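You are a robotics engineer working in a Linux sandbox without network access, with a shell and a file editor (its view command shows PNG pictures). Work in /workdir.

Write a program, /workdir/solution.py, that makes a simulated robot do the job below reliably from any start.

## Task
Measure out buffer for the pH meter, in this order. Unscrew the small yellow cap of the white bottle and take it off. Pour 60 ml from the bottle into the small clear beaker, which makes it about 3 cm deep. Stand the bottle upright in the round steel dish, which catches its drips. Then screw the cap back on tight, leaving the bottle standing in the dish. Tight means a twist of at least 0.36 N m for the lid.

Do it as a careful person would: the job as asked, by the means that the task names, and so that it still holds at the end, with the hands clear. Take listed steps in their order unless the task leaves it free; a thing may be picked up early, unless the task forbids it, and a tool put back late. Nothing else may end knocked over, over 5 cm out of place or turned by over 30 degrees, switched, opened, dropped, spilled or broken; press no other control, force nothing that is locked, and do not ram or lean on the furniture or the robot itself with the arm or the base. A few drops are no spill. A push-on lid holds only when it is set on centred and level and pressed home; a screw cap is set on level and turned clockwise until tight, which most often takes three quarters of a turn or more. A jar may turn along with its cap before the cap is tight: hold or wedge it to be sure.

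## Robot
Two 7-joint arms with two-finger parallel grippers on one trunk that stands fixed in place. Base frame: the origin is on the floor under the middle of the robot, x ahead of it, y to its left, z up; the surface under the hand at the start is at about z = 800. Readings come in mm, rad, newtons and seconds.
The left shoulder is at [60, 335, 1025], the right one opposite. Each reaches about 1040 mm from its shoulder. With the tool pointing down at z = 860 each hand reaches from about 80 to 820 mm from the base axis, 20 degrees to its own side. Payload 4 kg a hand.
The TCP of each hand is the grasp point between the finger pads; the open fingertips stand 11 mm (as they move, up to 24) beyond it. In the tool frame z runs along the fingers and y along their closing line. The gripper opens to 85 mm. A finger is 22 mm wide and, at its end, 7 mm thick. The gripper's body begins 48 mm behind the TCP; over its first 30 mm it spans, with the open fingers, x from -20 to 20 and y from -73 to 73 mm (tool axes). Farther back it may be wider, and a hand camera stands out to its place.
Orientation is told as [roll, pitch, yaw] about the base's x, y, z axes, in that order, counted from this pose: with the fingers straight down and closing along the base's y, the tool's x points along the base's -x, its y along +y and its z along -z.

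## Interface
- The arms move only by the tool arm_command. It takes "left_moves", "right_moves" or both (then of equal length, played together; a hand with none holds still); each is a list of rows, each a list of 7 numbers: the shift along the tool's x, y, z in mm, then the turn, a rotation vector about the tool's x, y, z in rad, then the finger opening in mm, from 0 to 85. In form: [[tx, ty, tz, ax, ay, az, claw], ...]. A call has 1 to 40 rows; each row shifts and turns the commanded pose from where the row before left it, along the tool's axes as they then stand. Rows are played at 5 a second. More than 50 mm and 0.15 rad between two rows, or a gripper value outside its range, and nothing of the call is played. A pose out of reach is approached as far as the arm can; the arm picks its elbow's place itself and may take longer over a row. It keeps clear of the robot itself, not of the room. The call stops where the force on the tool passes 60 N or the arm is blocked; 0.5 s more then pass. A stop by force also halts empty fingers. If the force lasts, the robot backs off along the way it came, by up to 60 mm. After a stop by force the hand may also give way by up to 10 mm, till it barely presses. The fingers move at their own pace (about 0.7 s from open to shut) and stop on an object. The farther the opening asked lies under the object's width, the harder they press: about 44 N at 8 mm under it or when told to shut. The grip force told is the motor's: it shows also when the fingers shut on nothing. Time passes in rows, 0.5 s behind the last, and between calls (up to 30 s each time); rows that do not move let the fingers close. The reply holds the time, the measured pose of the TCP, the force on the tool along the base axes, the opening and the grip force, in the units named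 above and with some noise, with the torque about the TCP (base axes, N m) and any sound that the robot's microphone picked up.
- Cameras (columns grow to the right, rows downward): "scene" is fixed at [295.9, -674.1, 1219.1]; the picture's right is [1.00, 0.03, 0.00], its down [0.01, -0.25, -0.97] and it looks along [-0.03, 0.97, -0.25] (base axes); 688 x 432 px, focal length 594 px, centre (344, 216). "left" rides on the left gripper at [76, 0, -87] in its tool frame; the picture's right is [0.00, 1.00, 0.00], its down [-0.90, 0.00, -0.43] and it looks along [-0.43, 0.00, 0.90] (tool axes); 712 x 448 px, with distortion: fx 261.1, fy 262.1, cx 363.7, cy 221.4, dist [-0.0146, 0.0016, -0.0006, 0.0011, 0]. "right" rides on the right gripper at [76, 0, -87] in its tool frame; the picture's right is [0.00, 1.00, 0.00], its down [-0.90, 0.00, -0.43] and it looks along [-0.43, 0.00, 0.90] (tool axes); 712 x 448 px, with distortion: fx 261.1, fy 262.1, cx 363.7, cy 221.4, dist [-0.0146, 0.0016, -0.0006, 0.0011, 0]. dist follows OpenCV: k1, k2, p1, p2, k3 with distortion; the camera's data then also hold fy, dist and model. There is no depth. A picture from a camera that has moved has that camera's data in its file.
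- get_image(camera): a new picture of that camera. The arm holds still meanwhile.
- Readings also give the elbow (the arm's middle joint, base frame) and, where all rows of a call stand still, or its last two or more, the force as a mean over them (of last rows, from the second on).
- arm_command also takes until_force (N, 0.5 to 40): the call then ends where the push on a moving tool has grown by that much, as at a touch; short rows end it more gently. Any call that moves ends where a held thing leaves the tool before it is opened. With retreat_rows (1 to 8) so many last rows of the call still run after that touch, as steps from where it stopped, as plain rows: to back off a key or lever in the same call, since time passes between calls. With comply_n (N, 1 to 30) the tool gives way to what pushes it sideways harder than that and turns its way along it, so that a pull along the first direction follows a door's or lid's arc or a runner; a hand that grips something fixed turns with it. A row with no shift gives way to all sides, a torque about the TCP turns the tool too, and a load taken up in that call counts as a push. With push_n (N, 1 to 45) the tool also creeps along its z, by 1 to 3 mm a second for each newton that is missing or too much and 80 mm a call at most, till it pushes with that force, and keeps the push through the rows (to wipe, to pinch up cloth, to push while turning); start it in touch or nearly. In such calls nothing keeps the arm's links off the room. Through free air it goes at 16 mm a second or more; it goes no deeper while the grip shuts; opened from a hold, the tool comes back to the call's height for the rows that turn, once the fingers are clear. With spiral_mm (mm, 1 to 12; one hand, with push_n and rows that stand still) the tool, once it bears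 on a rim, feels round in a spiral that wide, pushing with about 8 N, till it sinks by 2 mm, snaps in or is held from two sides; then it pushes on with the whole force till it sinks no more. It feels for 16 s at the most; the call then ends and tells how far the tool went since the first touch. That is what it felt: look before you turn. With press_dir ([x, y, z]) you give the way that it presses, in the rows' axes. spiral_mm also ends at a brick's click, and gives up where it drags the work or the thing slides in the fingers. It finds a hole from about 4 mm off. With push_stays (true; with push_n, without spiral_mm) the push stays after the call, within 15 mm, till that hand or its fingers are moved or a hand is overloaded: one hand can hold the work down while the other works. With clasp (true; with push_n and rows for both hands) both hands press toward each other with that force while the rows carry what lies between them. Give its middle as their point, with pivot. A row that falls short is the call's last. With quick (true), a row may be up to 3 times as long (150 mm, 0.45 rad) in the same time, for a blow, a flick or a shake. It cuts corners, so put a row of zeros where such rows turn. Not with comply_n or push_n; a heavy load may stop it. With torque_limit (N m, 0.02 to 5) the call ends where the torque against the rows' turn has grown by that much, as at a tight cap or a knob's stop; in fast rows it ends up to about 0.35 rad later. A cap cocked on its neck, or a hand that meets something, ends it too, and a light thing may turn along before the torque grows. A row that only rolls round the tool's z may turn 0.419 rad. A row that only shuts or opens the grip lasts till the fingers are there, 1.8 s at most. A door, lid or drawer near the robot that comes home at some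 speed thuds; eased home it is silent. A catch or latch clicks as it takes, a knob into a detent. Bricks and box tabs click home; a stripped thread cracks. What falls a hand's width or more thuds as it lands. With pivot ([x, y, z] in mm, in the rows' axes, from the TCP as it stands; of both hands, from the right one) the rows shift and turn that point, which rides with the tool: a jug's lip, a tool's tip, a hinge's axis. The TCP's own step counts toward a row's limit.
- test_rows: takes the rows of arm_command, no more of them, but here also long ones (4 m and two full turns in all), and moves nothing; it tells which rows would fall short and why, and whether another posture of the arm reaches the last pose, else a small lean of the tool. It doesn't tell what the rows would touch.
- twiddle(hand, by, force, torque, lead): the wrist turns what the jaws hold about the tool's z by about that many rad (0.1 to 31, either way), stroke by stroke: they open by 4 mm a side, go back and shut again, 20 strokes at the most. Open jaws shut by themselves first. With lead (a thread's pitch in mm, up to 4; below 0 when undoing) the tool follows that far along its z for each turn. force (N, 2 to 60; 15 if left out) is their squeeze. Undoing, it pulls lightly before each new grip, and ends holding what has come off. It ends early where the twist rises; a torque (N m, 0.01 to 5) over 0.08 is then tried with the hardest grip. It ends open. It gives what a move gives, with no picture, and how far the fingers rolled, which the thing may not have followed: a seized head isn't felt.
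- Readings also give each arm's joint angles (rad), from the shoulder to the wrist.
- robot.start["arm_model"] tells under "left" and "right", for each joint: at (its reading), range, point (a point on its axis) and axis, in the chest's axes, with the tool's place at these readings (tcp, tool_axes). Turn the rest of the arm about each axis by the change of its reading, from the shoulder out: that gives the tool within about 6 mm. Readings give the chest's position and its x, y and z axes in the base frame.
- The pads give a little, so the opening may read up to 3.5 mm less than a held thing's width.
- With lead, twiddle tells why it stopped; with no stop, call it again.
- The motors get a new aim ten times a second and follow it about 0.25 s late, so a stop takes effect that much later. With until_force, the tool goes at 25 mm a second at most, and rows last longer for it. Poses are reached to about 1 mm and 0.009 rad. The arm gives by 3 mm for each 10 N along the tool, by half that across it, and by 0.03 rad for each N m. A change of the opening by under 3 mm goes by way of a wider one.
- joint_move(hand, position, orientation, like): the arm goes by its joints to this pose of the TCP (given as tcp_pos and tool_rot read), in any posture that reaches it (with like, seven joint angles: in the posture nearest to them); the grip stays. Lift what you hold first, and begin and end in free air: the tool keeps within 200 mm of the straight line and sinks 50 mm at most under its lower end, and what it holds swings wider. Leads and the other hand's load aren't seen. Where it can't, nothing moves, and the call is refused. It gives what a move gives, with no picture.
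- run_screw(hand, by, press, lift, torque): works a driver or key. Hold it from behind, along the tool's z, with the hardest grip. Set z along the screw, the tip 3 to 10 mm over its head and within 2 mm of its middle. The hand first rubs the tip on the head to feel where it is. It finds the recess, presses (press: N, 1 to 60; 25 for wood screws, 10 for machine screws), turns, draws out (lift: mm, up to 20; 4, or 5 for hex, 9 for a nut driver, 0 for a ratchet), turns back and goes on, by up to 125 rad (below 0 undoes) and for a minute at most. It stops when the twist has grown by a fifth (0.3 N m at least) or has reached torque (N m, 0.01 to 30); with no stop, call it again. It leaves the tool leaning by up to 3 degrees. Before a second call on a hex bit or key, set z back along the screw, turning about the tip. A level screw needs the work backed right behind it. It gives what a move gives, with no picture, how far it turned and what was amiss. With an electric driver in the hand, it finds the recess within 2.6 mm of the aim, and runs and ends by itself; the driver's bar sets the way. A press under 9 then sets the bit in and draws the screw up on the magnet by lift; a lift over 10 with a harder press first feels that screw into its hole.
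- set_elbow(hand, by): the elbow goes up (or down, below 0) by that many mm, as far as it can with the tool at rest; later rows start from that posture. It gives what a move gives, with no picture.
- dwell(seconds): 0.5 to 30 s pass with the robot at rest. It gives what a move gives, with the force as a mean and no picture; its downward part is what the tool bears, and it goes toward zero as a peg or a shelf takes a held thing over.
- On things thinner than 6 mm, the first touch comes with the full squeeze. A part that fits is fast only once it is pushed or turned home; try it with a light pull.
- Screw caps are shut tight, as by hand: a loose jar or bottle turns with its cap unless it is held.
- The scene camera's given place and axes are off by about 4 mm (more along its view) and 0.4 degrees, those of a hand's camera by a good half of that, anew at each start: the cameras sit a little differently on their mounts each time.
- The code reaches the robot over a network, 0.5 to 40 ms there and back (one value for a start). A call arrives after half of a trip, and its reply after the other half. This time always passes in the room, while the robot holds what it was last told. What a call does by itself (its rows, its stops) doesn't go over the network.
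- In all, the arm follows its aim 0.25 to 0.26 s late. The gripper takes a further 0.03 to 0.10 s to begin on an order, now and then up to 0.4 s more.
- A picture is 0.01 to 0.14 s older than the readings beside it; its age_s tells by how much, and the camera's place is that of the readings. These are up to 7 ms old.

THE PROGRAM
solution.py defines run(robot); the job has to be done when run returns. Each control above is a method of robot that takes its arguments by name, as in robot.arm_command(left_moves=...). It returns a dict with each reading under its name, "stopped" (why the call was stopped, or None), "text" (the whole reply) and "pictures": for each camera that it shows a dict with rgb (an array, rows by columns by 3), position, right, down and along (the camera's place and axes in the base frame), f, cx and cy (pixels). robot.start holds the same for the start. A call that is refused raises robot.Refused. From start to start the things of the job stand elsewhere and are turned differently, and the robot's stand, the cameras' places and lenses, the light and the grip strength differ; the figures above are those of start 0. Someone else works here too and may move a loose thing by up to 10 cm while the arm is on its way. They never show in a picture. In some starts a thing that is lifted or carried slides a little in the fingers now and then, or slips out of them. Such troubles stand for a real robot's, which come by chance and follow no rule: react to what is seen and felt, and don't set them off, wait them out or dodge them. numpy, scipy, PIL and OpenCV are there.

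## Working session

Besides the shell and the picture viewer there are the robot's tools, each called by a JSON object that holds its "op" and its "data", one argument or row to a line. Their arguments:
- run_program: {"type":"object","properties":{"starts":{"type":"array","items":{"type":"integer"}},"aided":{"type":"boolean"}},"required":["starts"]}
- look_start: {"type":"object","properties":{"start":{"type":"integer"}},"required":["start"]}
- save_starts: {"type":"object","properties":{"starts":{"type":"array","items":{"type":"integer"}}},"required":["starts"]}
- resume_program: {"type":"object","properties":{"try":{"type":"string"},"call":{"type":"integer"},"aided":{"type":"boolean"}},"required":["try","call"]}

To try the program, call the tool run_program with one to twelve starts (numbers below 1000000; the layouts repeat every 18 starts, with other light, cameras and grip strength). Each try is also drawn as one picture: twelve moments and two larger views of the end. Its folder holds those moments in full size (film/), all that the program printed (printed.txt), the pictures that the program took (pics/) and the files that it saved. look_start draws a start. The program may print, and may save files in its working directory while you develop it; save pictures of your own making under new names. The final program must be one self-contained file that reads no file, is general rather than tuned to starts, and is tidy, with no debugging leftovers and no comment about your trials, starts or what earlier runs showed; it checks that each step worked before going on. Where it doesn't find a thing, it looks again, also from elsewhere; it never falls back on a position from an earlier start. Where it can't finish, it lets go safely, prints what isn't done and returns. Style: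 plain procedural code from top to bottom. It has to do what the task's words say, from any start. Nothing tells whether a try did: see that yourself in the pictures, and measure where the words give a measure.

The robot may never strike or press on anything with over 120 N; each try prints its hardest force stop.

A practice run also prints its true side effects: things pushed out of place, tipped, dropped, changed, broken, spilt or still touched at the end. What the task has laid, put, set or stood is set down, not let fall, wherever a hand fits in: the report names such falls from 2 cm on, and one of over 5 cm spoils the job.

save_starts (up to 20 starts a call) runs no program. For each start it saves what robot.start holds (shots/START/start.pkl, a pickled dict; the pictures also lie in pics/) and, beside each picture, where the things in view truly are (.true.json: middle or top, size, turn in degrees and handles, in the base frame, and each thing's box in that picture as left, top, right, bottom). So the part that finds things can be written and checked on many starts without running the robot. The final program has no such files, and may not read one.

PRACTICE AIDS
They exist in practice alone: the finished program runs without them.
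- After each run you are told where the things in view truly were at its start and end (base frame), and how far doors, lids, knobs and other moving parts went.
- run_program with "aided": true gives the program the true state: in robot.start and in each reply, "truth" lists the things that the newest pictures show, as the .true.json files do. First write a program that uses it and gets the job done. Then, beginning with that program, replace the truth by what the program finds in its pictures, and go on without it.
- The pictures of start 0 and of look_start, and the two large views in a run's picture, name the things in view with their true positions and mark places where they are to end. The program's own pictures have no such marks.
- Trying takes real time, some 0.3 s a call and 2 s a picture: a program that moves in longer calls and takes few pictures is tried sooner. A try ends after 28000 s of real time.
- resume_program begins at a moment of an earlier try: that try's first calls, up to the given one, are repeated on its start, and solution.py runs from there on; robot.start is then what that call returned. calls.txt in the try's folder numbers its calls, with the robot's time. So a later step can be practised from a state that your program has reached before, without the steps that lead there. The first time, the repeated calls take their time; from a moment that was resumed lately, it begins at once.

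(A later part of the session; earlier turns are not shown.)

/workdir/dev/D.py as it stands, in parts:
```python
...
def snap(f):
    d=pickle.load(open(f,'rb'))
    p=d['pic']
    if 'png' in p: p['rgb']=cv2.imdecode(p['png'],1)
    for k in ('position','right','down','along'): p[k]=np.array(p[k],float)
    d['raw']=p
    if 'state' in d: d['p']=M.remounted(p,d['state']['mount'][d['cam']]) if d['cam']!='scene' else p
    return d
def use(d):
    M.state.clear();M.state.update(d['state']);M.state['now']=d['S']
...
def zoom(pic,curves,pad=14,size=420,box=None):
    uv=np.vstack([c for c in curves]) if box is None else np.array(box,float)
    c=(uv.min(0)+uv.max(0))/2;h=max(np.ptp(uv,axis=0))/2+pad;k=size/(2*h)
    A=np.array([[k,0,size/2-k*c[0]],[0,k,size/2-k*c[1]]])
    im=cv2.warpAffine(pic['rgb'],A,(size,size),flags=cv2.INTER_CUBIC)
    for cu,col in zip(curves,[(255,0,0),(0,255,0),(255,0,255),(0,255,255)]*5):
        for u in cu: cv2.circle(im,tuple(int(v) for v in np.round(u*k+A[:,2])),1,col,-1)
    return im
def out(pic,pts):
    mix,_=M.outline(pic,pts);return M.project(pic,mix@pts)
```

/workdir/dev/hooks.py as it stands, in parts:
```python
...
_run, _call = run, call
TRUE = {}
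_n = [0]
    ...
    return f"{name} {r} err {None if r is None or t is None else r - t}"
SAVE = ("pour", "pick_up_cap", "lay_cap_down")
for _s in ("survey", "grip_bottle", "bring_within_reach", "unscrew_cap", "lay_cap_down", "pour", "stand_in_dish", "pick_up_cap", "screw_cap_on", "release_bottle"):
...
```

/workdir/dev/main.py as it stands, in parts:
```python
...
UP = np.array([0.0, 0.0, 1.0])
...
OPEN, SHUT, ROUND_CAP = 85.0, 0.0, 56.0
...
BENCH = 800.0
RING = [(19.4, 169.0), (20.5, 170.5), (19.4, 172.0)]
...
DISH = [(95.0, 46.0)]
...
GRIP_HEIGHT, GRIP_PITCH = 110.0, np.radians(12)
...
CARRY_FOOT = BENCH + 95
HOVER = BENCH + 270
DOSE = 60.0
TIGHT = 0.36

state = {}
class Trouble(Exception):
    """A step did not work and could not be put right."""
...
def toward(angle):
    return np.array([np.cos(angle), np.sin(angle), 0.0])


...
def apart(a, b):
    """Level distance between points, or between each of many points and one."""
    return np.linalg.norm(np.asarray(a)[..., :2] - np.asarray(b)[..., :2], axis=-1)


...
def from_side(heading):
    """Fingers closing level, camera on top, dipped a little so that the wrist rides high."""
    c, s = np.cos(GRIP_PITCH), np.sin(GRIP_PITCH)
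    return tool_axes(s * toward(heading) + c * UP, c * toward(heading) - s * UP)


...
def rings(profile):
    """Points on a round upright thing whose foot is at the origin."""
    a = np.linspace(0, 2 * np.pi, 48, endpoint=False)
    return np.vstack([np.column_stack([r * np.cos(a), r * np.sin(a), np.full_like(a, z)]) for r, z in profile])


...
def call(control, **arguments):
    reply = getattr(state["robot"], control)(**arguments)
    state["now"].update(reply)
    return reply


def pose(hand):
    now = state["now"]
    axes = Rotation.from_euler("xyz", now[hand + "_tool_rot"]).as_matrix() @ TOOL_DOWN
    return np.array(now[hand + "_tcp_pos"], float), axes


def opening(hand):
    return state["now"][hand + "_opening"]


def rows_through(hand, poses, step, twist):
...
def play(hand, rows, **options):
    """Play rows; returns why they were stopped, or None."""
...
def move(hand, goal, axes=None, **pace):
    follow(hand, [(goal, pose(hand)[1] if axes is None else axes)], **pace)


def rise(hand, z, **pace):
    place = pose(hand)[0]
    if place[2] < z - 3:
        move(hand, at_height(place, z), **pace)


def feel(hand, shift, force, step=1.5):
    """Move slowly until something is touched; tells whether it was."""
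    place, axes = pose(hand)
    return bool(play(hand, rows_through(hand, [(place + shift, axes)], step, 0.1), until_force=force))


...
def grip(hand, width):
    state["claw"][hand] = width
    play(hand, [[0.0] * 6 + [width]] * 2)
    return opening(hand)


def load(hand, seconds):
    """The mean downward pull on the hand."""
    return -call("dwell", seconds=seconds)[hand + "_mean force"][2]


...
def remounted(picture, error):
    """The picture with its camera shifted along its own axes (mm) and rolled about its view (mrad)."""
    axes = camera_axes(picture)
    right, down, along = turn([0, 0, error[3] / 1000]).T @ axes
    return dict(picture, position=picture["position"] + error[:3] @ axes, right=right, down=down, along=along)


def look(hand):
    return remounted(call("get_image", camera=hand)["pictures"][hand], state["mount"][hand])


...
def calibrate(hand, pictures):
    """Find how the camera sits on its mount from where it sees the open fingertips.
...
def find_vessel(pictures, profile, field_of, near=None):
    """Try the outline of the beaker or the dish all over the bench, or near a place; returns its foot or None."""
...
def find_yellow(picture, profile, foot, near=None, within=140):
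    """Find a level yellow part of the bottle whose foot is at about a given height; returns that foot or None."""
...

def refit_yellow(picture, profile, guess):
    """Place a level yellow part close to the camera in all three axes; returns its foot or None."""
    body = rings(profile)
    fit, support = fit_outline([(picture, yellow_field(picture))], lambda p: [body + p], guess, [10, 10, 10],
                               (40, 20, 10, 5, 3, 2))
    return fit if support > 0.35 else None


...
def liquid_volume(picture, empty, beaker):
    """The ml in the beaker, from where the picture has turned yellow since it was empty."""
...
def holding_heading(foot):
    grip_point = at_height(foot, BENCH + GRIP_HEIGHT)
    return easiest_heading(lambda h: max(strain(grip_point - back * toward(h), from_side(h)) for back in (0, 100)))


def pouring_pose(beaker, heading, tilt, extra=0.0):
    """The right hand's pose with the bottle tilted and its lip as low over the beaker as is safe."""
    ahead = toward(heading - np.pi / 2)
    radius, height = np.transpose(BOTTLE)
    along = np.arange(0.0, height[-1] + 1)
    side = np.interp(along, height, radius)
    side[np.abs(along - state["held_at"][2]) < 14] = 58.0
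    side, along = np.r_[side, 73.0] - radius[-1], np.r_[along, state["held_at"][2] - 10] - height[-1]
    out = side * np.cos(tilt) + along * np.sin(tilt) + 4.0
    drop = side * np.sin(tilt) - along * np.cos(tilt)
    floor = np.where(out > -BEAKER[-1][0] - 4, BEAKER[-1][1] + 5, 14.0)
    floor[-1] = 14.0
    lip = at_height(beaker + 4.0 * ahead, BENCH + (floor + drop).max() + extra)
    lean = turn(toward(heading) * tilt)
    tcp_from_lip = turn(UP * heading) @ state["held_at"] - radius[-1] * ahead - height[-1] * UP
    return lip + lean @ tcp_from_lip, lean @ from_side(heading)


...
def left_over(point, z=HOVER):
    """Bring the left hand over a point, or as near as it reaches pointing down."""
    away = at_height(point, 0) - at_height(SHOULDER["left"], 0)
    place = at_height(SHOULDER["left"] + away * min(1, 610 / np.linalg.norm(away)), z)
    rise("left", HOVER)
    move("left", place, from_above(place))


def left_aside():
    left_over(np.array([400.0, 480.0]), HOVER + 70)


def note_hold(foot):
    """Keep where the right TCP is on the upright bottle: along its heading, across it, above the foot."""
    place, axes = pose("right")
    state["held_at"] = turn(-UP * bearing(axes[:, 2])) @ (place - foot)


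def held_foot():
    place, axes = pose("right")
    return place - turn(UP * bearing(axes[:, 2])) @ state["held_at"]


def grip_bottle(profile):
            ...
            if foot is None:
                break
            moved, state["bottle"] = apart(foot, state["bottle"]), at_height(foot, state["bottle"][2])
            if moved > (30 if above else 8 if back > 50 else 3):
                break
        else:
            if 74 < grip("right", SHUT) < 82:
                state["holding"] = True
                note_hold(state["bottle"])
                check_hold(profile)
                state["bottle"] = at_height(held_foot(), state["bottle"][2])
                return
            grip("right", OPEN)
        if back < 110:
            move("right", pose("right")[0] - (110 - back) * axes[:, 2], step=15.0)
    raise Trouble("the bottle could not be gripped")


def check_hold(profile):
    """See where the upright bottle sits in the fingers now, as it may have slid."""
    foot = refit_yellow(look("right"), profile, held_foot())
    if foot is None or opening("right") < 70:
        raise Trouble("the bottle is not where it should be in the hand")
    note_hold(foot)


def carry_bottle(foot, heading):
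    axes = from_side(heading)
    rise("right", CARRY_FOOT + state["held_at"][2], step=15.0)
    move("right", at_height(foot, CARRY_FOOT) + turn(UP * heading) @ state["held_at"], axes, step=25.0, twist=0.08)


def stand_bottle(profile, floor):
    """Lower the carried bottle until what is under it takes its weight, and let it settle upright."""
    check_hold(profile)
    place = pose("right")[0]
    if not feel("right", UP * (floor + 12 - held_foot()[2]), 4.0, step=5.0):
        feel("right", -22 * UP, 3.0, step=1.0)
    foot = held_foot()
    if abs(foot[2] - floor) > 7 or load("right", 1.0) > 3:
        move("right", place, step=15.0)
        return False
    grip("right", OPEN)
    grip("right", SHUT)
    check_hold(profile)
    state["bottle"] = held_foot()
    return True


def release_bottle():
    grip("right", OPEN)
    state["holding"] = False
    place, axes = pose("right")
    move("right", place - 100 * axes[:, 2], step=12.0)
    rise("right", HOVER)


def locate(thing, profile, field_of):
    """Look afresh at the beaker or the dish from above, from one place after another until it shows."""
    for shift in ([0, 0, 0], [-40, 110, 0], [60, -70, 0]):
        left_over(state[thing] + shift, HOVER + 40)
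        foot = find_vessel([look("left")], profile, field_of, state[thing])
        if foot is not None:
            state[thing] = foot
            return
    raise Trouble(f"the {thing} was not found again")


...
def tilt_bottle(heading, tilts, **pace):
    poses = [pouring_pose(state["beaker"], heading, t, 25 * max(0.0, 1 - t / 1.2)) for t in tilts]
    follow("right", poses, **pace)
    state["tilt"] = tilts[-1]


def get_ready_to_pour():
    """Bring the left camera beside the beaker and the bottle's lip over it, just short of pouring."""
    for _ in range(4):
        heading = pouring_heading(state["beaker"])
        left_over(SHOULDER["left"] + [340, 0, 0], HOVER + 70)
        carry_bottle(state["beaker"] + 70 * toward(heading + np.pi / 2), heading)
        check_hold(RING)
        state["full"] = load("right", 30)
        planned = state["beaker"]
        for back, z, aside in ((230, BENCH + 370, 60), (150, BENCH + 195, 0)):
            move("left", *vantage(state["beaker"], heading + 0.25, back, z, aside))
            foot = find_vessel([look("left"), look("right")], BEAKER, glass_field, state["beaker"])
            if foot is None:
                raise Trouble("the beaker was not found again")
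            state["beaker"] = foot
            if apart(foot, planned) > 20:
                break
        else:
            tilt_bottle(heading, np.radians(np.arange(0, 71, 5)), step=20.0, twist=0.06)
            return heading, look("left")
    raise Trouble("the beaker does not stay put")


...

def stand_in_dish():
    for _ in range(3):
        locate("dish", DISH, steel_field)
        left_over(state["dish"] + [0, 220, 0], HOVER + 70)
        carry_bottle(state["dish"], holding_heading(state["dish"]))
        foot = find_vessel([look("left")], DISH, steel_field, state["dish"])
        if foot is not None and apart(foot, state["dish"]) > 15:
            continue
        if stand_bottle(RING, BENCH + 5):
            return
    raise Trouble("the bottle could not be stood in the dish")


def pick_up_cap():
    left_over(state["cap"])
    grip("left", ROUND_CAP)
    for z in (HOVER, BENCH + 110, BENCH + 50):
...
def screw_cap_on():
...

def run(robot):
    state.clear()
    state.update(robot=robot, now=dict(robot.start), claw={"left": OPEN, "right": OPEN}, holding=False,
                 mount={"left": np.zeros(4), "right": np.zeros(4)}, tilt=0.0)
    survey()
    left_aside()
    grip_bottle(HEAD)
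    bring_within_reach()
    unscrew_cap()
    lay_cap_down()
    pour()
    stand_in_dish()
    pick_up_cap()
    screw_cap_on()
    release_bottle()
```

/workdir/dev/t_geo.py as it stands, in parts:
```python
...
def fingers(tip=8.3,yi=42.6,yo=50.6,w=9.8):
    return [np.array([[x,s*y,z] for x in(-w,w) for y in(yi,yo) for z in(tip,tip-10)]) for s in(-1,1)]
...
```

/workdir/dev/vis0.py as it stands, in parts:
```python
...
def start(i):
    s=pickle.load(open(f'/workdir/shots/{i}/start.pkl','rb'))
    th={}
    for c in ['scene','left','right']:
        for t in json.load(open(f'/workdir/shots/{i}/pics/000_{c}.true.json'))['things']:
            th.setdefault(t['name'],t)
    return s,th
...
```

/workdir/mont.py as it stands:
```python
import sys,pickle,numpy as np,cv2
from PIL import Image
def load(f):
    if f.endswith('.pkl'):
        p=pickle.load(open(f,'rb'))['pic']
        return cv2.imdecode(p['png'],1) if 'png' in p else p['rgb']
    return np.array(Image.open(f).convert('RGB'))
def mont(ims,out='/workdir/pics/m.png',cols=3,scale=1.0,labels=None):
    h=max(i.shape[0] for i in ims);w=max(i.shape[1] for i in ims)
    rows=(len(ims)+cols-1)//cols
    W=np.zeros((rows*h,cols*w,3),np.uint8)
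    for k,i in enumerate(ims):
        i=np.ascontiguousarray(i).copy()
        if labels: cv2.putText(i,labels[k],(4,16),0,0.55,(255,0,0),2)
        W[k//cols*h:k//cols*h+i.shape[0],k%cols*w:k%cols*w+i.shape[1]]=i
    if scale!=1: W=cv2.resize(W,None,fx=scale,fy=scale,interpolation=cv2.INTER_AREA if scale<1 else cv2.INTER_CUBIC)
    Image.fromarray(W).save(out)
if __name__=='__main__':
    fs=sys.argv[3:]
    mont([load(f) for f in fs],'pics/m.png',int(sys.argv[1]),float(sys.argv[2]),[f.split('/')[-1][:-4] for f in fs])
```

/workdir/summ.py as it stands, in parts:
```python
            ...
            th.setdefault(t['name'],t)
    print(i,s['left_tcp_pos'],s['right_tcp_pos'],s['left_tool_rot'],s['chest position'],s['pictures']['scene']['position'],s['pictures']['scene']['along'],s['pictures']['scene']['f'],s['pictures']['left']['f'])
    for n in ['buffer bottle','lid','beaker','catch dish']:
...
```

View /workdir/pics/m.png

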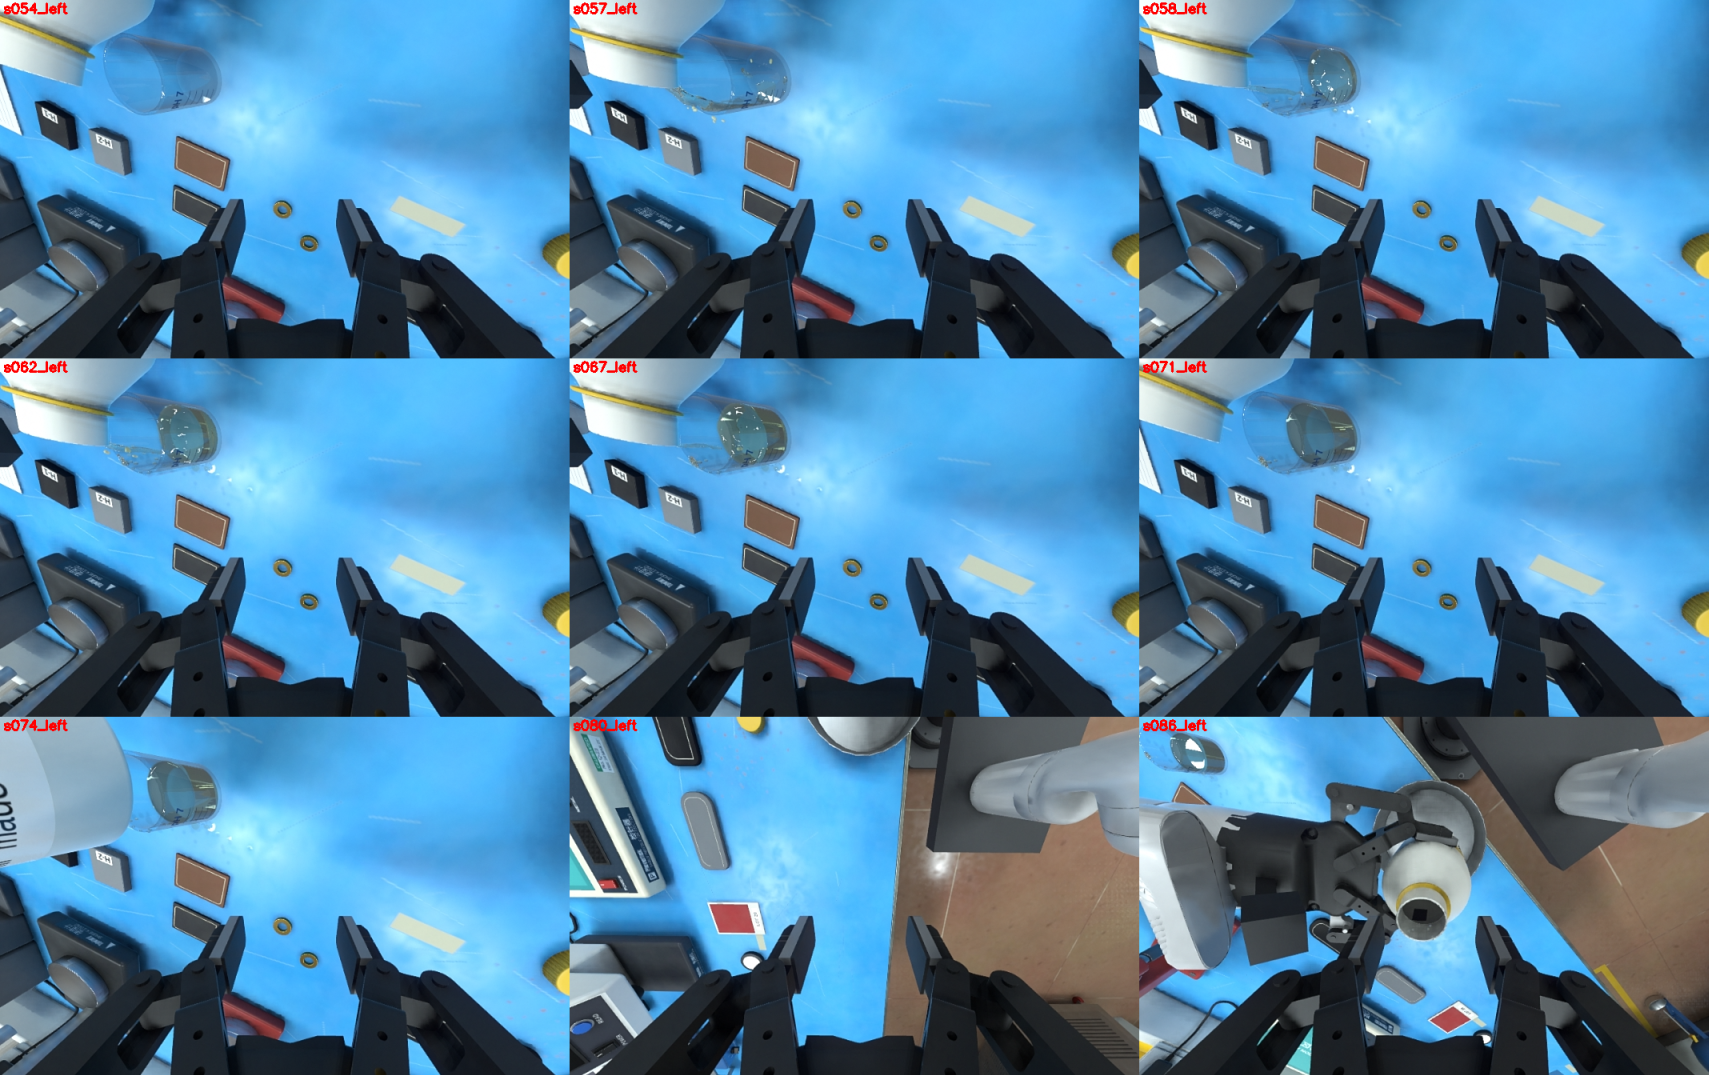

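```bash
cd /workdir/dev && cat > t3.py <<'E'
from D import *
R='/workdir/runs/006_start5/'
s=pickle.load(open('/workdir/shots/5/start.pkl','rb'))
ims=[]
for hand,ns in (('right',(2,6)),('left',(4,8))):
    ds=[snap(R+f's{n:03d}_{hand}.pkl') for n in ns]
    use(ds[-1]);M.state['mount']={hand:np.zeros(4)}
    pics=[s['pictures'][hand]]+[d['raw'] for d in ds]
    M.calibrate(hand,pics);e=M.state['mount'][hand];print(e)
    p=M.remounted(pics[-1],e);p['rgb']=np.max([q['rgb'] for q in pics],axis=0)
    p['rgb']=(255*(p['rgb']/255)**0.6).astype(np.uint8)
    place,axes=M.pose(hand)
    for side in(-1,1):
        tip=place + np.array([[x, side * y, z] for x in (-9.8, 9.8) for y in (42.6, 50.6) for z in (-1.7, 8.3)]) @ axes.T
        ims.append(zoom(p,[out(p,tip)],pad=20,size=500))
mont(ims,cols=2)
E
python3 t3.py
```

```text
[-4.65  0.51  0.02  0.64]
[0.08 1.33 0.61 0.62]
```

View /workdir/pics/m.png

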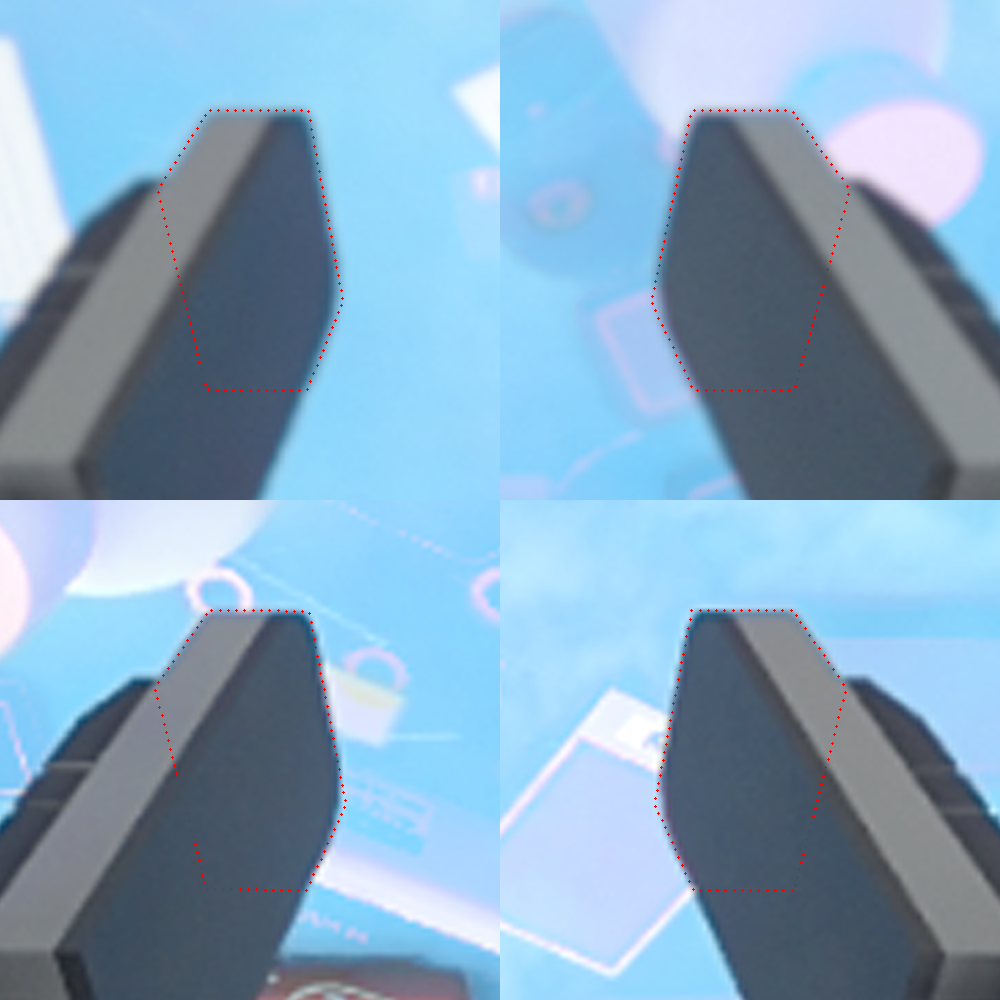

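```bash
cd /workdir && python3 - <<'E'
import re
m=open('dev/main.py').read()
def sub(name,new):
    global m
    a=m.index(f'def {name}(');b=m.find('\n\n\n',a)
    if b<0:b=len(m)
    m=m[:a]+new.strip('\n')+m[b:]
m=m.replace("HOVER = BENCH + 270\n","HOVER, HIGH = BENCH + 270, BENCH + 360\nLIP_AHEAD = -6.0\n")
m=m.replace("along * np.sin(tilt) + 4.0","along * np.sin(tilt) + LIP_AHEAD").replace("beaker + 4.0 * ahead","beaker + LIP_AHEAD * ahead")
m=m.replace("HOVER + 70)","HIGH)")
sub('note_hold','''
def hold_axes():
    """The held bottle's axes: along the hand's heading, across it, and up through the neck."""
    return pose("right")[1] @ from_side(0.0).T
''')
sub('held_foot','''
def held_foot():
    return pose("right")[0] - hold_axes() @ state["held_at"]
''')
m=m.replace('''                note_hold(state["bottle"])
''','''                state["held_at"] = GRIP_HEIGHT * UP
''')
sub('check_hold','''
def check_hold(profile):
    """See where the right TCP is on the bottle now, as the bottle may have slid in the fingers."""
    foot = refit_yellow(look("right"), profile, held_foot(), hold_axes())
    if foot is None or opening("right") < 70:
        raise Trouble("the bottle is not where it should be in the hand")
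    state["held_at"] = (pose("right")[0] - foot) @ hold_axes() * [1, 0, 1]
''')
m=m.replace('''def refit_yellow(picture, profile, guess):
    """Place a level yellow part close to the camera in all three axes; returns its foot or None."""
    body = rings(profile)
''','''def refit_yellow(picture, profile, guess, axes=np.eye(3)):
    """Place a yellow part close to the camera in all three axes; returns its foot or None."""
    body = rings(profile) @ axes.T
''')
sub('stand_bottle','''
def stand_bottle(profile, floor):
    """Lower the carried bottle until what is under it takes its weight, and let it settle upright."""
    above = pose("right")[0]
    for _ in range(8):
        check_hold(profile)
        gap = held_foot()[2] - floor
        touched = feel("right", -UP * (gap - 10), 3.0, 5.0) if gap > 14 else feel("right", -UP * (gap + 8), 3.0, 1.0)
        if touched and load("right", 1.0) < 2.5:
            break
    check_hold(profile)
    if abs(held_foot()[2] - floor) > 10 or load("right", 1.0) > 2.5:
        move("right", above, step=15.0)
        return False
    grip("right", OPEN)
    foot = refit_yellow(look("right"), profile, held_foot())
    if foot is None:
        raise Trouble("the bottle does not stand upright")
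    move("right", foot + GRIP_HEIGHT * UP, step=5.0, within=1.5)
    grip("right", SHUT)
    check_hold(profile)
    state["bottle"] = held_foot()
    return True
''')
m=m.replace("left_over(state[thing] + shift, HOVER + 40)","left_over(state[thing] + shift, HIGH)")
m=m.replace('''        state["full"] = load("right", 30)\n''','''        state["full"] = load("right", 10)\n''')
sub('pour','''
def let_run(heading, empty, tilt):
    """Tilt on for a steady, tapering stream and tip back when the dose is in; returns the last tilt."""
    times, levels = [], []
    while tilt < np.radians(100):
        play("right", rows_through("right", [pouring_pose(state["beaker"], heading, tilt)], 30.0, 0.14))
        picture = look("left")
        times.append(state["now"]["t"] - picture["age_s"])
        levels.append(liquid_volume(picture, empty, state["beaker"]))
        flow = (levels[-1] - levels[-3:][0]) / max(times[-1] - times[-3:][0], 0.1)
        wait = (DOSE - levels[-1]) / max(flow, 0.5) - picture["age_s"] - STOP_LAG
        print("pour", round(times[-1] - times[0], 2), round(np.degrees(tilt), 1), round(levels[-1], 1), round(flow, 1), round(wait, 2))
        if wait < 0.9:
            time.sleep(max(wait, 0.0))
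            break
        if levels[-1] < 8:
            tilt += np.radians(1.2)
        elif flow < 2.5 + (DOSE - levels[-1]) / 7:
            tilt += np.radians(0.6)
    play("right", rows_through("right", [pouring_pose(state["beaker"], heading, tilt - 0.135)], 30.0, 0.14))
    return tilt


def pour():
    heading, empty = get_ready_to_pour()
    check_hold(RING)
    tilt_bottle(heading, np.radians([75]), step=20.0, twist=0.06)
    call("dwell", seconds=1.5)
    tilt = let_run(heading, empty, np.radians(78))
    call("dwell", seconds=2.0)
    print("poured", liquid_volume(look("left"), empty, state["beaker"]))
    tilt_bottle(heading, np.radians(np.arange(65, -1, -5)), step=20.0, twist=0.08)
    print("weighed", (state["full"] - load("right", 10)) / 0.00981, "seen", liquid_volume(look("left"), empty, state["beaker"]))
''')
m=m.replace("DOSE = 60.0\n","DOSE = 60.0\nSTOP_LAG = 0.6\n")
sub('stand_in_dish','''
def stand_in_dish():
    rise("left", HIGH)
    for _ in range(4):
        heading = holding_heading(state["dish"])
        left_over(state["dish"] + 60 * toward(heading), HIGH)
        carry_bottle(state["dish"] - 170 * toward(heading), heading)
        locate("dish", DISH, steel_field)
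        carry_bottle(state["dish"], heading)
        foot = find_vessel([look("left")], DISH, steel_field, state["dish"])
        if foot is not None and apart(foot, state["dish"]) > 15:
            state["dish"] = foot
        elif stand_bottle(RING, BENCH + 5):
            return
    raise Trouble("the bottle could not be stood in the dish")
''')
m=m.replace("for shift in ([0, 0, 0], [-40, 110, 0], [60, -70, 0]):","for shift in ([0, 60, 0], [-40, 130, 0], [70, 0, 0]):")
open('dev/main.py','w').write(m)
h=open('dev/hooks.py').read()
h=h[:h.index('def run(robot):')]+'''def run(robot):
    for t in robot.start.get("truth") or []:
        TRUE[t["name"]] = t
    if "RESUME" not in globals():
        return _run(robot)
    state.update(pickle.load(open(RESUME, "rb")))
    state.update(robot=robot, now=dict(robot.start))
    _n[0] = int(RESUME[-7:-4])
    resumed()
'''
h=h.replace('SAVE = ("pour", "pick_up_cap", "lay_cap_down")','SAVE = ("pour", "pick_up_cap", "lay_cap_down", "stand_in_dish", "screw_cap_on", "unscrew_cap")')
open('dev/hooks.py','w').write(h)
E
cat > dev/build.py <<'E'
import sys
m=open('/workdir/dev/main.py').read()
m+=''.join(open(a).read() for a in sys.argv[1:])
compile(m,'solution.py','exec')
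open('/workdir/solution.py','w').write(m)
E
cat > dev/r1.py <<'E'
RESUME="/workdir/runs/006_start5/state041.pkl"
_load=load
def load(hand,seconds):
    if seconds<10: return _load(hand,seconds)
    v=[-call("dwell", seconds=30)[hand + "_mean force"][2] for _ in range(24)]
    print("long load",np.mean(v),np.std(v),np.array(v))
    return np.mean(v)
def resumed():
    pour();stand_in_dish();pick_up_cap();screw_cap_on();release_bottle()
E
python3 dev/build.py dev/hooks.py dev/r1.py
```

```text
(no output)
```

{"op": "resume_program", "data": {
  "try": "006_start5",
  "call": 41,
  "aided": true
}}

```text
start 5: the program crashed; ended at 818 s after 32 calls; force stops 0; side effects: buffer bottle is still touched; picture: runs/007_start5/film.png
truly, at the start (base frame, mm): buffer bottle middle [473.0, 28.0, 894.0], turned 172.0 degrees; beaker middle [497.0, -146.0, 835.0], turned 160.0 degrees; catch dish middle [330.0, 192.0, 823.0], turned -84.0 degrees; lid middle [473.0, 28.0, 983.0], turned 172.0 degrees; brass eyelet middle [600.0, 70.0, 802.0], turned 90.0 degrees; shoulder pad middle [640.0, 223.0, 806.0]; brass eyelet middle [630.0, 25.0, 802.0], turned 90.0 degrees; brass eyelet middle [600.0, -20.0, 802.0], turned 90.0 degrees; shoulder pad middle [640.0, 413.0, 806.0]; leather tab middle [590.0, -130.0, 802.0], turned -90.0 degrees
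truly, at the end (base frame, mm): buffer bottle middle [427.0, -151.0, 990.0], turned 170.0 degrees; beaker middle [497.0, -146.0, 835.0], turned 160.0 degrees; catch dish middle [330.0, 192.0, 823.0], turned -84.0 degrees; leather tab middle [590.0, -130.0, 802.0], turned -90.0 degrees; brass eyelet middle [600.0, -20.0, 802.0], turned 90.0 degrees; tread block middle [630.0, -260.0, 806.0], turned -87.0 degrees; leather tab middle [660.0, -130.0, 802.0], turned -90.0 degrees; brass eyelet middle [600.0, 70.0, 802.0], turned 90.0 degrees; lid middle [476.0, 233.0, 808.0], turned -156.0 degrees; brass eyelet middle [630.0, 25.0, 802.0], turned 90.0 degrees; tread block middle [630.0, -350.0, 806.0], turned -95.0 degrees; shoulder pad middle [640.0, 223.0, 806.0]; eyelet press ram middle [820.0, -20.0, 937.0], slid to -0.0 (shut 0.0, open 42.0); hardness tester power switch middle [825.0, -300.0, 1007.0], turned to -7.0 degrees (shut -7.0, open 7.0); lot card middle [620.0, -480.0, 801.0], turned -180.0 degrees
truly, parts that move: hardness tester head slides from 0 (shut) to 70 (open) mm: 68.9 at the start, 68.9 to 68.9 on the way, 68.9 at the end; eyelet press ram slides from 0 (shut) to 42 (open) mm: -0 at the start, -0 to -0 on the way, -0 at the end; needle detector sense dial turns from 0 (shut) to 60 (open) degrees: 0 at the start, 0 to 0 on the way, 0 at the end; hardness tester power switch turns from -7 (shut) to 7 (open) degrees: -7 at the start, -7 to -7 on the way, -7 at the end
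[41] t=75.8 pour
   [41] pouring_heading 97.5
   [45] refit_yellow buffer bottle [ 425.77 -151.84  896.77] err [-1.23  0.16  0.77]
   [45] check_hold held_at [  0.14  -0.   109.72] open 77.6 buffer bottle [ 427.43 -151.62  896.78] err [0.43 0.38 0.78]
long load 4.647916666666666 0.028428150172359563 [4.62 4.67 4.67 4.63 4.64 4.65 4.66 4.62 4.63 4.64 4.67 4.61 4.63 4.73 4.63 4.69 4.68 4.66 4.66 4.62 4.63 4.6  4.66 4.65]
   [73] find_vessel beaker None err None
Traceback (most recent call last):
  File "solution.py", line 895, in run
    resumed()
    ~~~~~~~^^
  File "solution.py", line 904, in resumed
    pour();stand_in_dish();pick_up_cap();screw_cap_on();release_bottle()
    ~~~~^^
  File "solution.py", line 867, in g
    r = f(*a, **k)
  File "solution.py", line 757, in pour
    heading, empty = get_ready_to_pour()
                     ~~~~~~~~~~~~~~~~~^^
  File "solution.py", line 724, in get_ready_to_pour
    raise Trouble("the beaker was not found again")
<run_path>.Trouble: the beaker was not found again
```

```bash
cd /workdir; ls runs/007_start5 runs/007_start5/pics; sed -n 28,50p runs/007_start5/calls.txt;  python3 mont.py 2 1 runs/007_start5/s07*.pkl runs/006_start5/s04[89]*.pkl
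```

```text
runs/007_start5:
calls.txt
film
film.png
pics
printed.txt
s045_right.pkl
s072_left.pkl
s073_right.pkl
solution.py
state041.pkl

runs/007_start5/pics:
056_right.json
056_right.png
103_left.json
103_left.png
104_right.json
104_right.png
28 33.5 s arm_command
29 34.3 s arm_command
30 55.9 s twiddle
31 57.2 s arm_command
32 58.1 s arm_command
33 63.1 s arm_command
34 64.9 s arm_command
35 64.9 s get_image
36 66.5 s arm_command
37 69.2 s arm_command
38 72.0 s arm_command
39 73.1 s arm_command
40 75.0 s arm_command
41 75.8 s arm_command
42 77.1 s arm_command
43 79.0 s arm_command
44 81.2 s arm_command
45 81.2 s get_image
46 111.8 s dwell
47 142.3 s dwell
48 172.9 s dwell
49 203.4 s dwell
50 233.9 s dwell
```

View /workdir/pics/m.png

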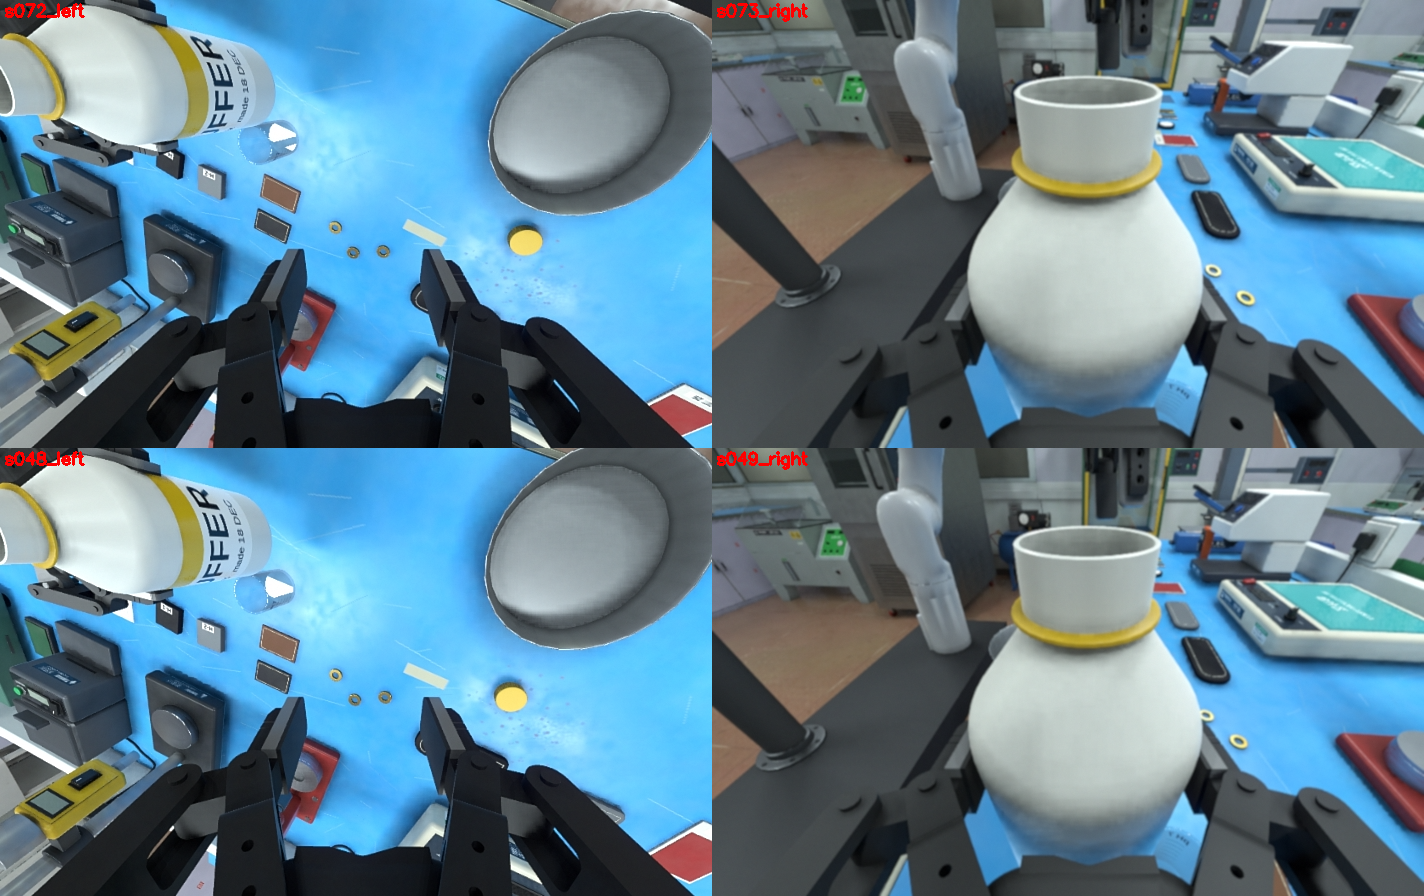

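```bash
cd /workdir/dev && cat > tl.py <<'E'
from D import *
import os
R=sys.argv[1]
last={}
for f in sorted(glob.glob(R+'/s[0-9]*.pkl')):
    d=pickle.load(open(f,'rb'))
    for k in ('lid','beaker','catch dish','buffer bottle'):
        t=d['true'].get(k)
        if t is None: continue
        v=(tuple(t['centre']),t.get('tilt'))
        if k not in last or np.abs(np.subtract(v[0],last[k][0])).max()>1.5 or v[1]!=last[k][1]:
            print(os.path.basename(f),d['S']['t'],k,v,t.get('yaw'),'L',d['S']['left_tcp_pos'],'R',d['S']['right_tcp_pos'],d['where'][-4:])
            last[k]=v
E
python3 tl.py ../runs/006_start5; python3 -c "
import pickle;print(pickle.load(open('/workdir/runs/006_start5/state041.pkl','rb'))['cap'])"; nproc; cat ../runs/007_start5/pics/103_left.json
```

```text
s002_right.pkl 2.1 lid ((473.0, 28.0, 983.0), 0) 172.0 L [424.2, 177.4, 1099.1] R [430.1, -300.0, 1149.6] ['run', 'run', 'g', 'survey']
s002_right.pkl 2.1 beaker ((497.0, -146.0, 835.0), 0) 160.0 L [424.2, 177.4, 1099.1] R [430.1, -300.0, 1149.6] ['run', 'run', 'g', 'survey']
s002_right.pkl 2.1 catch dish ((330.0, 192.0, 823.0), 0) -84.0 L [424.2, 177.4, 1099.1] R [430.1, -300.0, 1149.6] ['run', 'run', 'g', 'survey']
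s002_right.pkl 2.1 buffer bottle ((473.0, 28.0, 894.0), 0) 172.0 L [424.2, 177.4, 1099.1] R [430.1, -300.0, 1149.6] ['run', 'run', 'g', 'survey']
s024_right.pkl 26.6 lid ((471.0, 28.0, 984.0), 0) 173.0 L [400.3, 482.8, 1139.7] R [471.3, 27.8, 910.6] ['grip_bottle', 'g', 'check_hold', 'look']
s024_right.pkl 26.6 buffer bottle ((471.0, 28.0, 894.0), 0) 173.0 L [400.3, 482.8, 1139.7] R [471.3, 27.8, 910.6] ['grip_bottle', 'g', 'check_hold', 'look']
s035_left.pkl 62.9 lid ((511.0, 232.0, 1056.0), 1) -165.0 L [510.2, 231.6, 1070.2] R [471.1, 27.9, 910.6] ['run', 'g', 'lay_cap_down', 'look']
s045_right.pkl 79.8 lid ((510.0, 229.0, 808.0), 0) -165.0 L [398.3, 335.5, 1139.4] R [426.6, -148.2, 1005.2] ['get_ready_to_pour', 'g', 'check_hold', 'look']
s045_right.pkl 79.8 buffer bottle ((427.0, -148.0, 989.0), 0) 166.0 L [398.3, 335.5, 1139.4] R [426.6, -148.2, 1005.2] ['get_ready_to_pour', 'g', 'check_hold', 'look']
s054_left.pkl 121.8 buffer bottle ((408.0, -157.0, 888.0), 70) 141.0 L [525.8, -2.9, 912.8] R [422.9, -155.9, 893.6] ['g', 'pour', 'get_ready_to_pour', 'look']
s057_left.pkl 123.6 buffer bottle ((406.0, -156.0, 896.0), 83) 116.0 L [525.8, -3.0, 912.8] R [422.1, -154.9, 898.1] ['run', 'g', 'pour', 'look']
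s069_left.pkl 129.4 buffer bottle ((405.0, -155.0, 889.0), 70) 141.0 L [525.8, -3.0, 912.8] R [421.0, -153.8, 895.0] ['run', 'g', 'pour', 'look']
s074_left.pkl 169.5 buffer bottle ((485.0, -149.0, 993.0), 0) 169.0 L [525.8, -2.9, 912.8] R [485.5, -148.0, 1009.5] ['run', 'g', 'pour', 'look']
s080_left.pkl 179.0 buffer bottle ((329.0, 193.0, 990.0), 0) -161.0 L [332.3, 412.8, 1141.1] R [328.3, 193.3, 1006.4] ['run', 'g', 'stand_in_dish', 'look']
s086_left.pkl 188.6 buffer bottle ((331.0, 192.0, 984.0), 3) -160.0 L [328.4, 190.9, 1108.8] R [330.0, 193.2, 1006.3] ['g', 'stand_in_dish', 'locate', 'look']
s090_left.pkl 191.8 buffer bottle ((333.0, 189.0, 984.0), 4) -161.0 L [390.6, 125.1, 1109.2] R [332.5, 190.5, 1006.5] ['g', 'stand_in_dish', 'locate', 'look']
[510.2 228.5 800. ]
2
{"position": [355.3, 45.6, 1169.7], "right": [-0.3577, 0.8949, -0.2671], "down": [0.7932, 0.442, 0.4188], "along": [0.4929, -0.062, -0.8679], "f": 261.1, "cx": 363.7, "cy": 221.4, "fy": 262.1, "dist": [-0.0146, 0.0016, -0.0006, 0.0011, 0], "model": "radial", "age_s": 0.026}
```

```bash
cd /workdir/dev && python3 tl.py ../runs/007_start5; cat > t4.py <<'E'
from D import *
for f in ('006_start5/s048_left','006_start5/s051_left','007_start5/s072_left'):
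    d=snap(f'/workdir/runs/{f}.pkl');print(M.find_yellow(d['p'],M.CAP,800.),d['true']['lid'])
E
python3 t4.py; cd ..; ls runs/007_start5/film; cat runs/006_start5/calls.txt | sed -n 26,45p
```

```text
s045_right.pkl 81.2 lid ((476.0, 233.0, 808.0), 0) -156.0 L [397.7, 333.7, 1158.8] R [427.0, -151.5, 1006.5] ['get_ready_to_pour', 'g', 'check_hold', 'look']
s045_right.pkl 81.2 beaker ((497.0, -146.0, 835.0), 0) 160.0 L [397.7, 333.7, 1158.8] R [427.0, -151.5, 1006.5] ['get_ready_to_pour', 'g', 'check_hold', 'look']
s045_right.pkl 81.2 catch dish ((330.0, 192.0, 823.0), 0) -84.0 L [397.7, 333.7, 1158.8] R [427.0, -151.5, 1006.5] ['get_ready_to_pour', 'g', 'check_hold', 'look']
s045_right.pkl 81.2 buffer bottle ((427.0, -152.0, 990.0), 0) 169.0 L [397.7, 333.7, 1158.8] R [427.0, -151.5, 1006.5] ['get_ready_to_pour', 'g', 'check_hold', 'look']
[510.53 231.49 800.  ] {'name': 'lid', 'centre': [510.0, 229.0, 808.0], 'size': [40.0, 40.0, 16.0], 'yaw': -165.0, 'tilt': 0, 'foot_top_z': [800.0, 816.0]}
None {'name': 'lid', 'centre': [510.0, 229.0, 808.0], 'size': [40.0, 40.0, 16.0], 'yaw': -165.0, 'tilt': 0, 'foot_top_z': [800.0, 816.0]}
[475.94 235.37 800.  ] {'name': 'lid', 'centre': [476.0, 233.0, 808.0], 'size': [40.0, 40.0, 16.0], 'yaw': -156.0, 'tilt': 0, 'foot_top_z': [800.0, 816.0]}
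00_0s.png
01_18s.png
02_56s.png
03_69s.png
04_112s.png
05_203s.png
06_295s.png
07_386s.png
08_478s.png
09_539s.png
10_661s.png
11_818s.png
26 29.7 s get_image
27 31.1 s arm_command
28 32.6 s arm_command
29 33.3 s arm_command
30 53.8 s twiddle
31 55.1 s arm_command
32 56.0 s arm_command
33 61.1 s arm_command
34 62.9 s arm_command
35 62.9 s get_image
36 64.6 s arm_command
37 67.3 s arm_command
38 70.2 s arm_command
39 71.4 s arm_command
40 73.3 s arm_command
41 74.0 s arm_command
42 75.8 s arm_command
43 77.7 s arm_command
44 79.8 s arm_command
45 79.8 s get_image
```

```bash
cd /workdir && python3 mont.py 2 1 runs/007_start5/film/02_56s.png runs/007_start5/film/03_69s.png; sed -n 1,30p runs/007_start5/calls.txt | tr '\n' ';'; sed -n 1,30p runs/006_start5/calls.txt | tr '\n' ';'
```

```text
1 2.1 s joint_move;2 2.1 s get_image;3 3.8 s joint_move;4 3.8 s get_image;5 5.2 s arm_command;6 5.2 s get_image;7 6.9 s arm_command;8 6.9 s get_image;9 12.6 s arm_command;10 16.6 s joint_move;11 17.7 s arm_command;12 17.7 s get_image;13 18.9 s arm_command;14 18.9 s get_image;15 19.9 s arm_command;16 19.9 s get_image;17 21.6 s arm_command;18 21.6 s get_image;19 23.2 s arm_command;20 23.9 s arm_command;21 24.6 s arm_command;22 24.7 s get_image;23 26.1 s arm_command;24 26.1 s get_image;25 29.9 s arm_command;26 29.9 s get_image;27 32.0 s arm_command;28 33.5 s arm_command;29 34.3 s arm_command;30 55.9 s twiddle;1 2.1 s joint_move;2 2.1 s get_image;3 3.8 s joint_move;4 3.8 s get_image;5 5.2 s arm_command;6 5.2 s get_image;7 6.9 s arm_command;8 6.9 s get_image;9 12.7 s arm_command;10 16.6 s joint_move;11 17.7 s arm_command;12 17.7 s get_image;13 18.9 s arm_command;14 18.9 s get_image;15 19.9 s arm_command;16 20.0 s get_image;17 21.6 s arm_command;18 21.6 s get_image;19 23.2 s arm_command;20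 24.0 s arm_command;21 24.7 s arm_command;22 24.7 s get_image;23 26.6 s arm_command;24 26.7 s get_image;25 29.6 s arm_command;26 29.7 s get_image;27 31.1 s arm_command;28 32.6 s arm_command;29 33.3 s arm_command;30 53.8 s twiddle;
```

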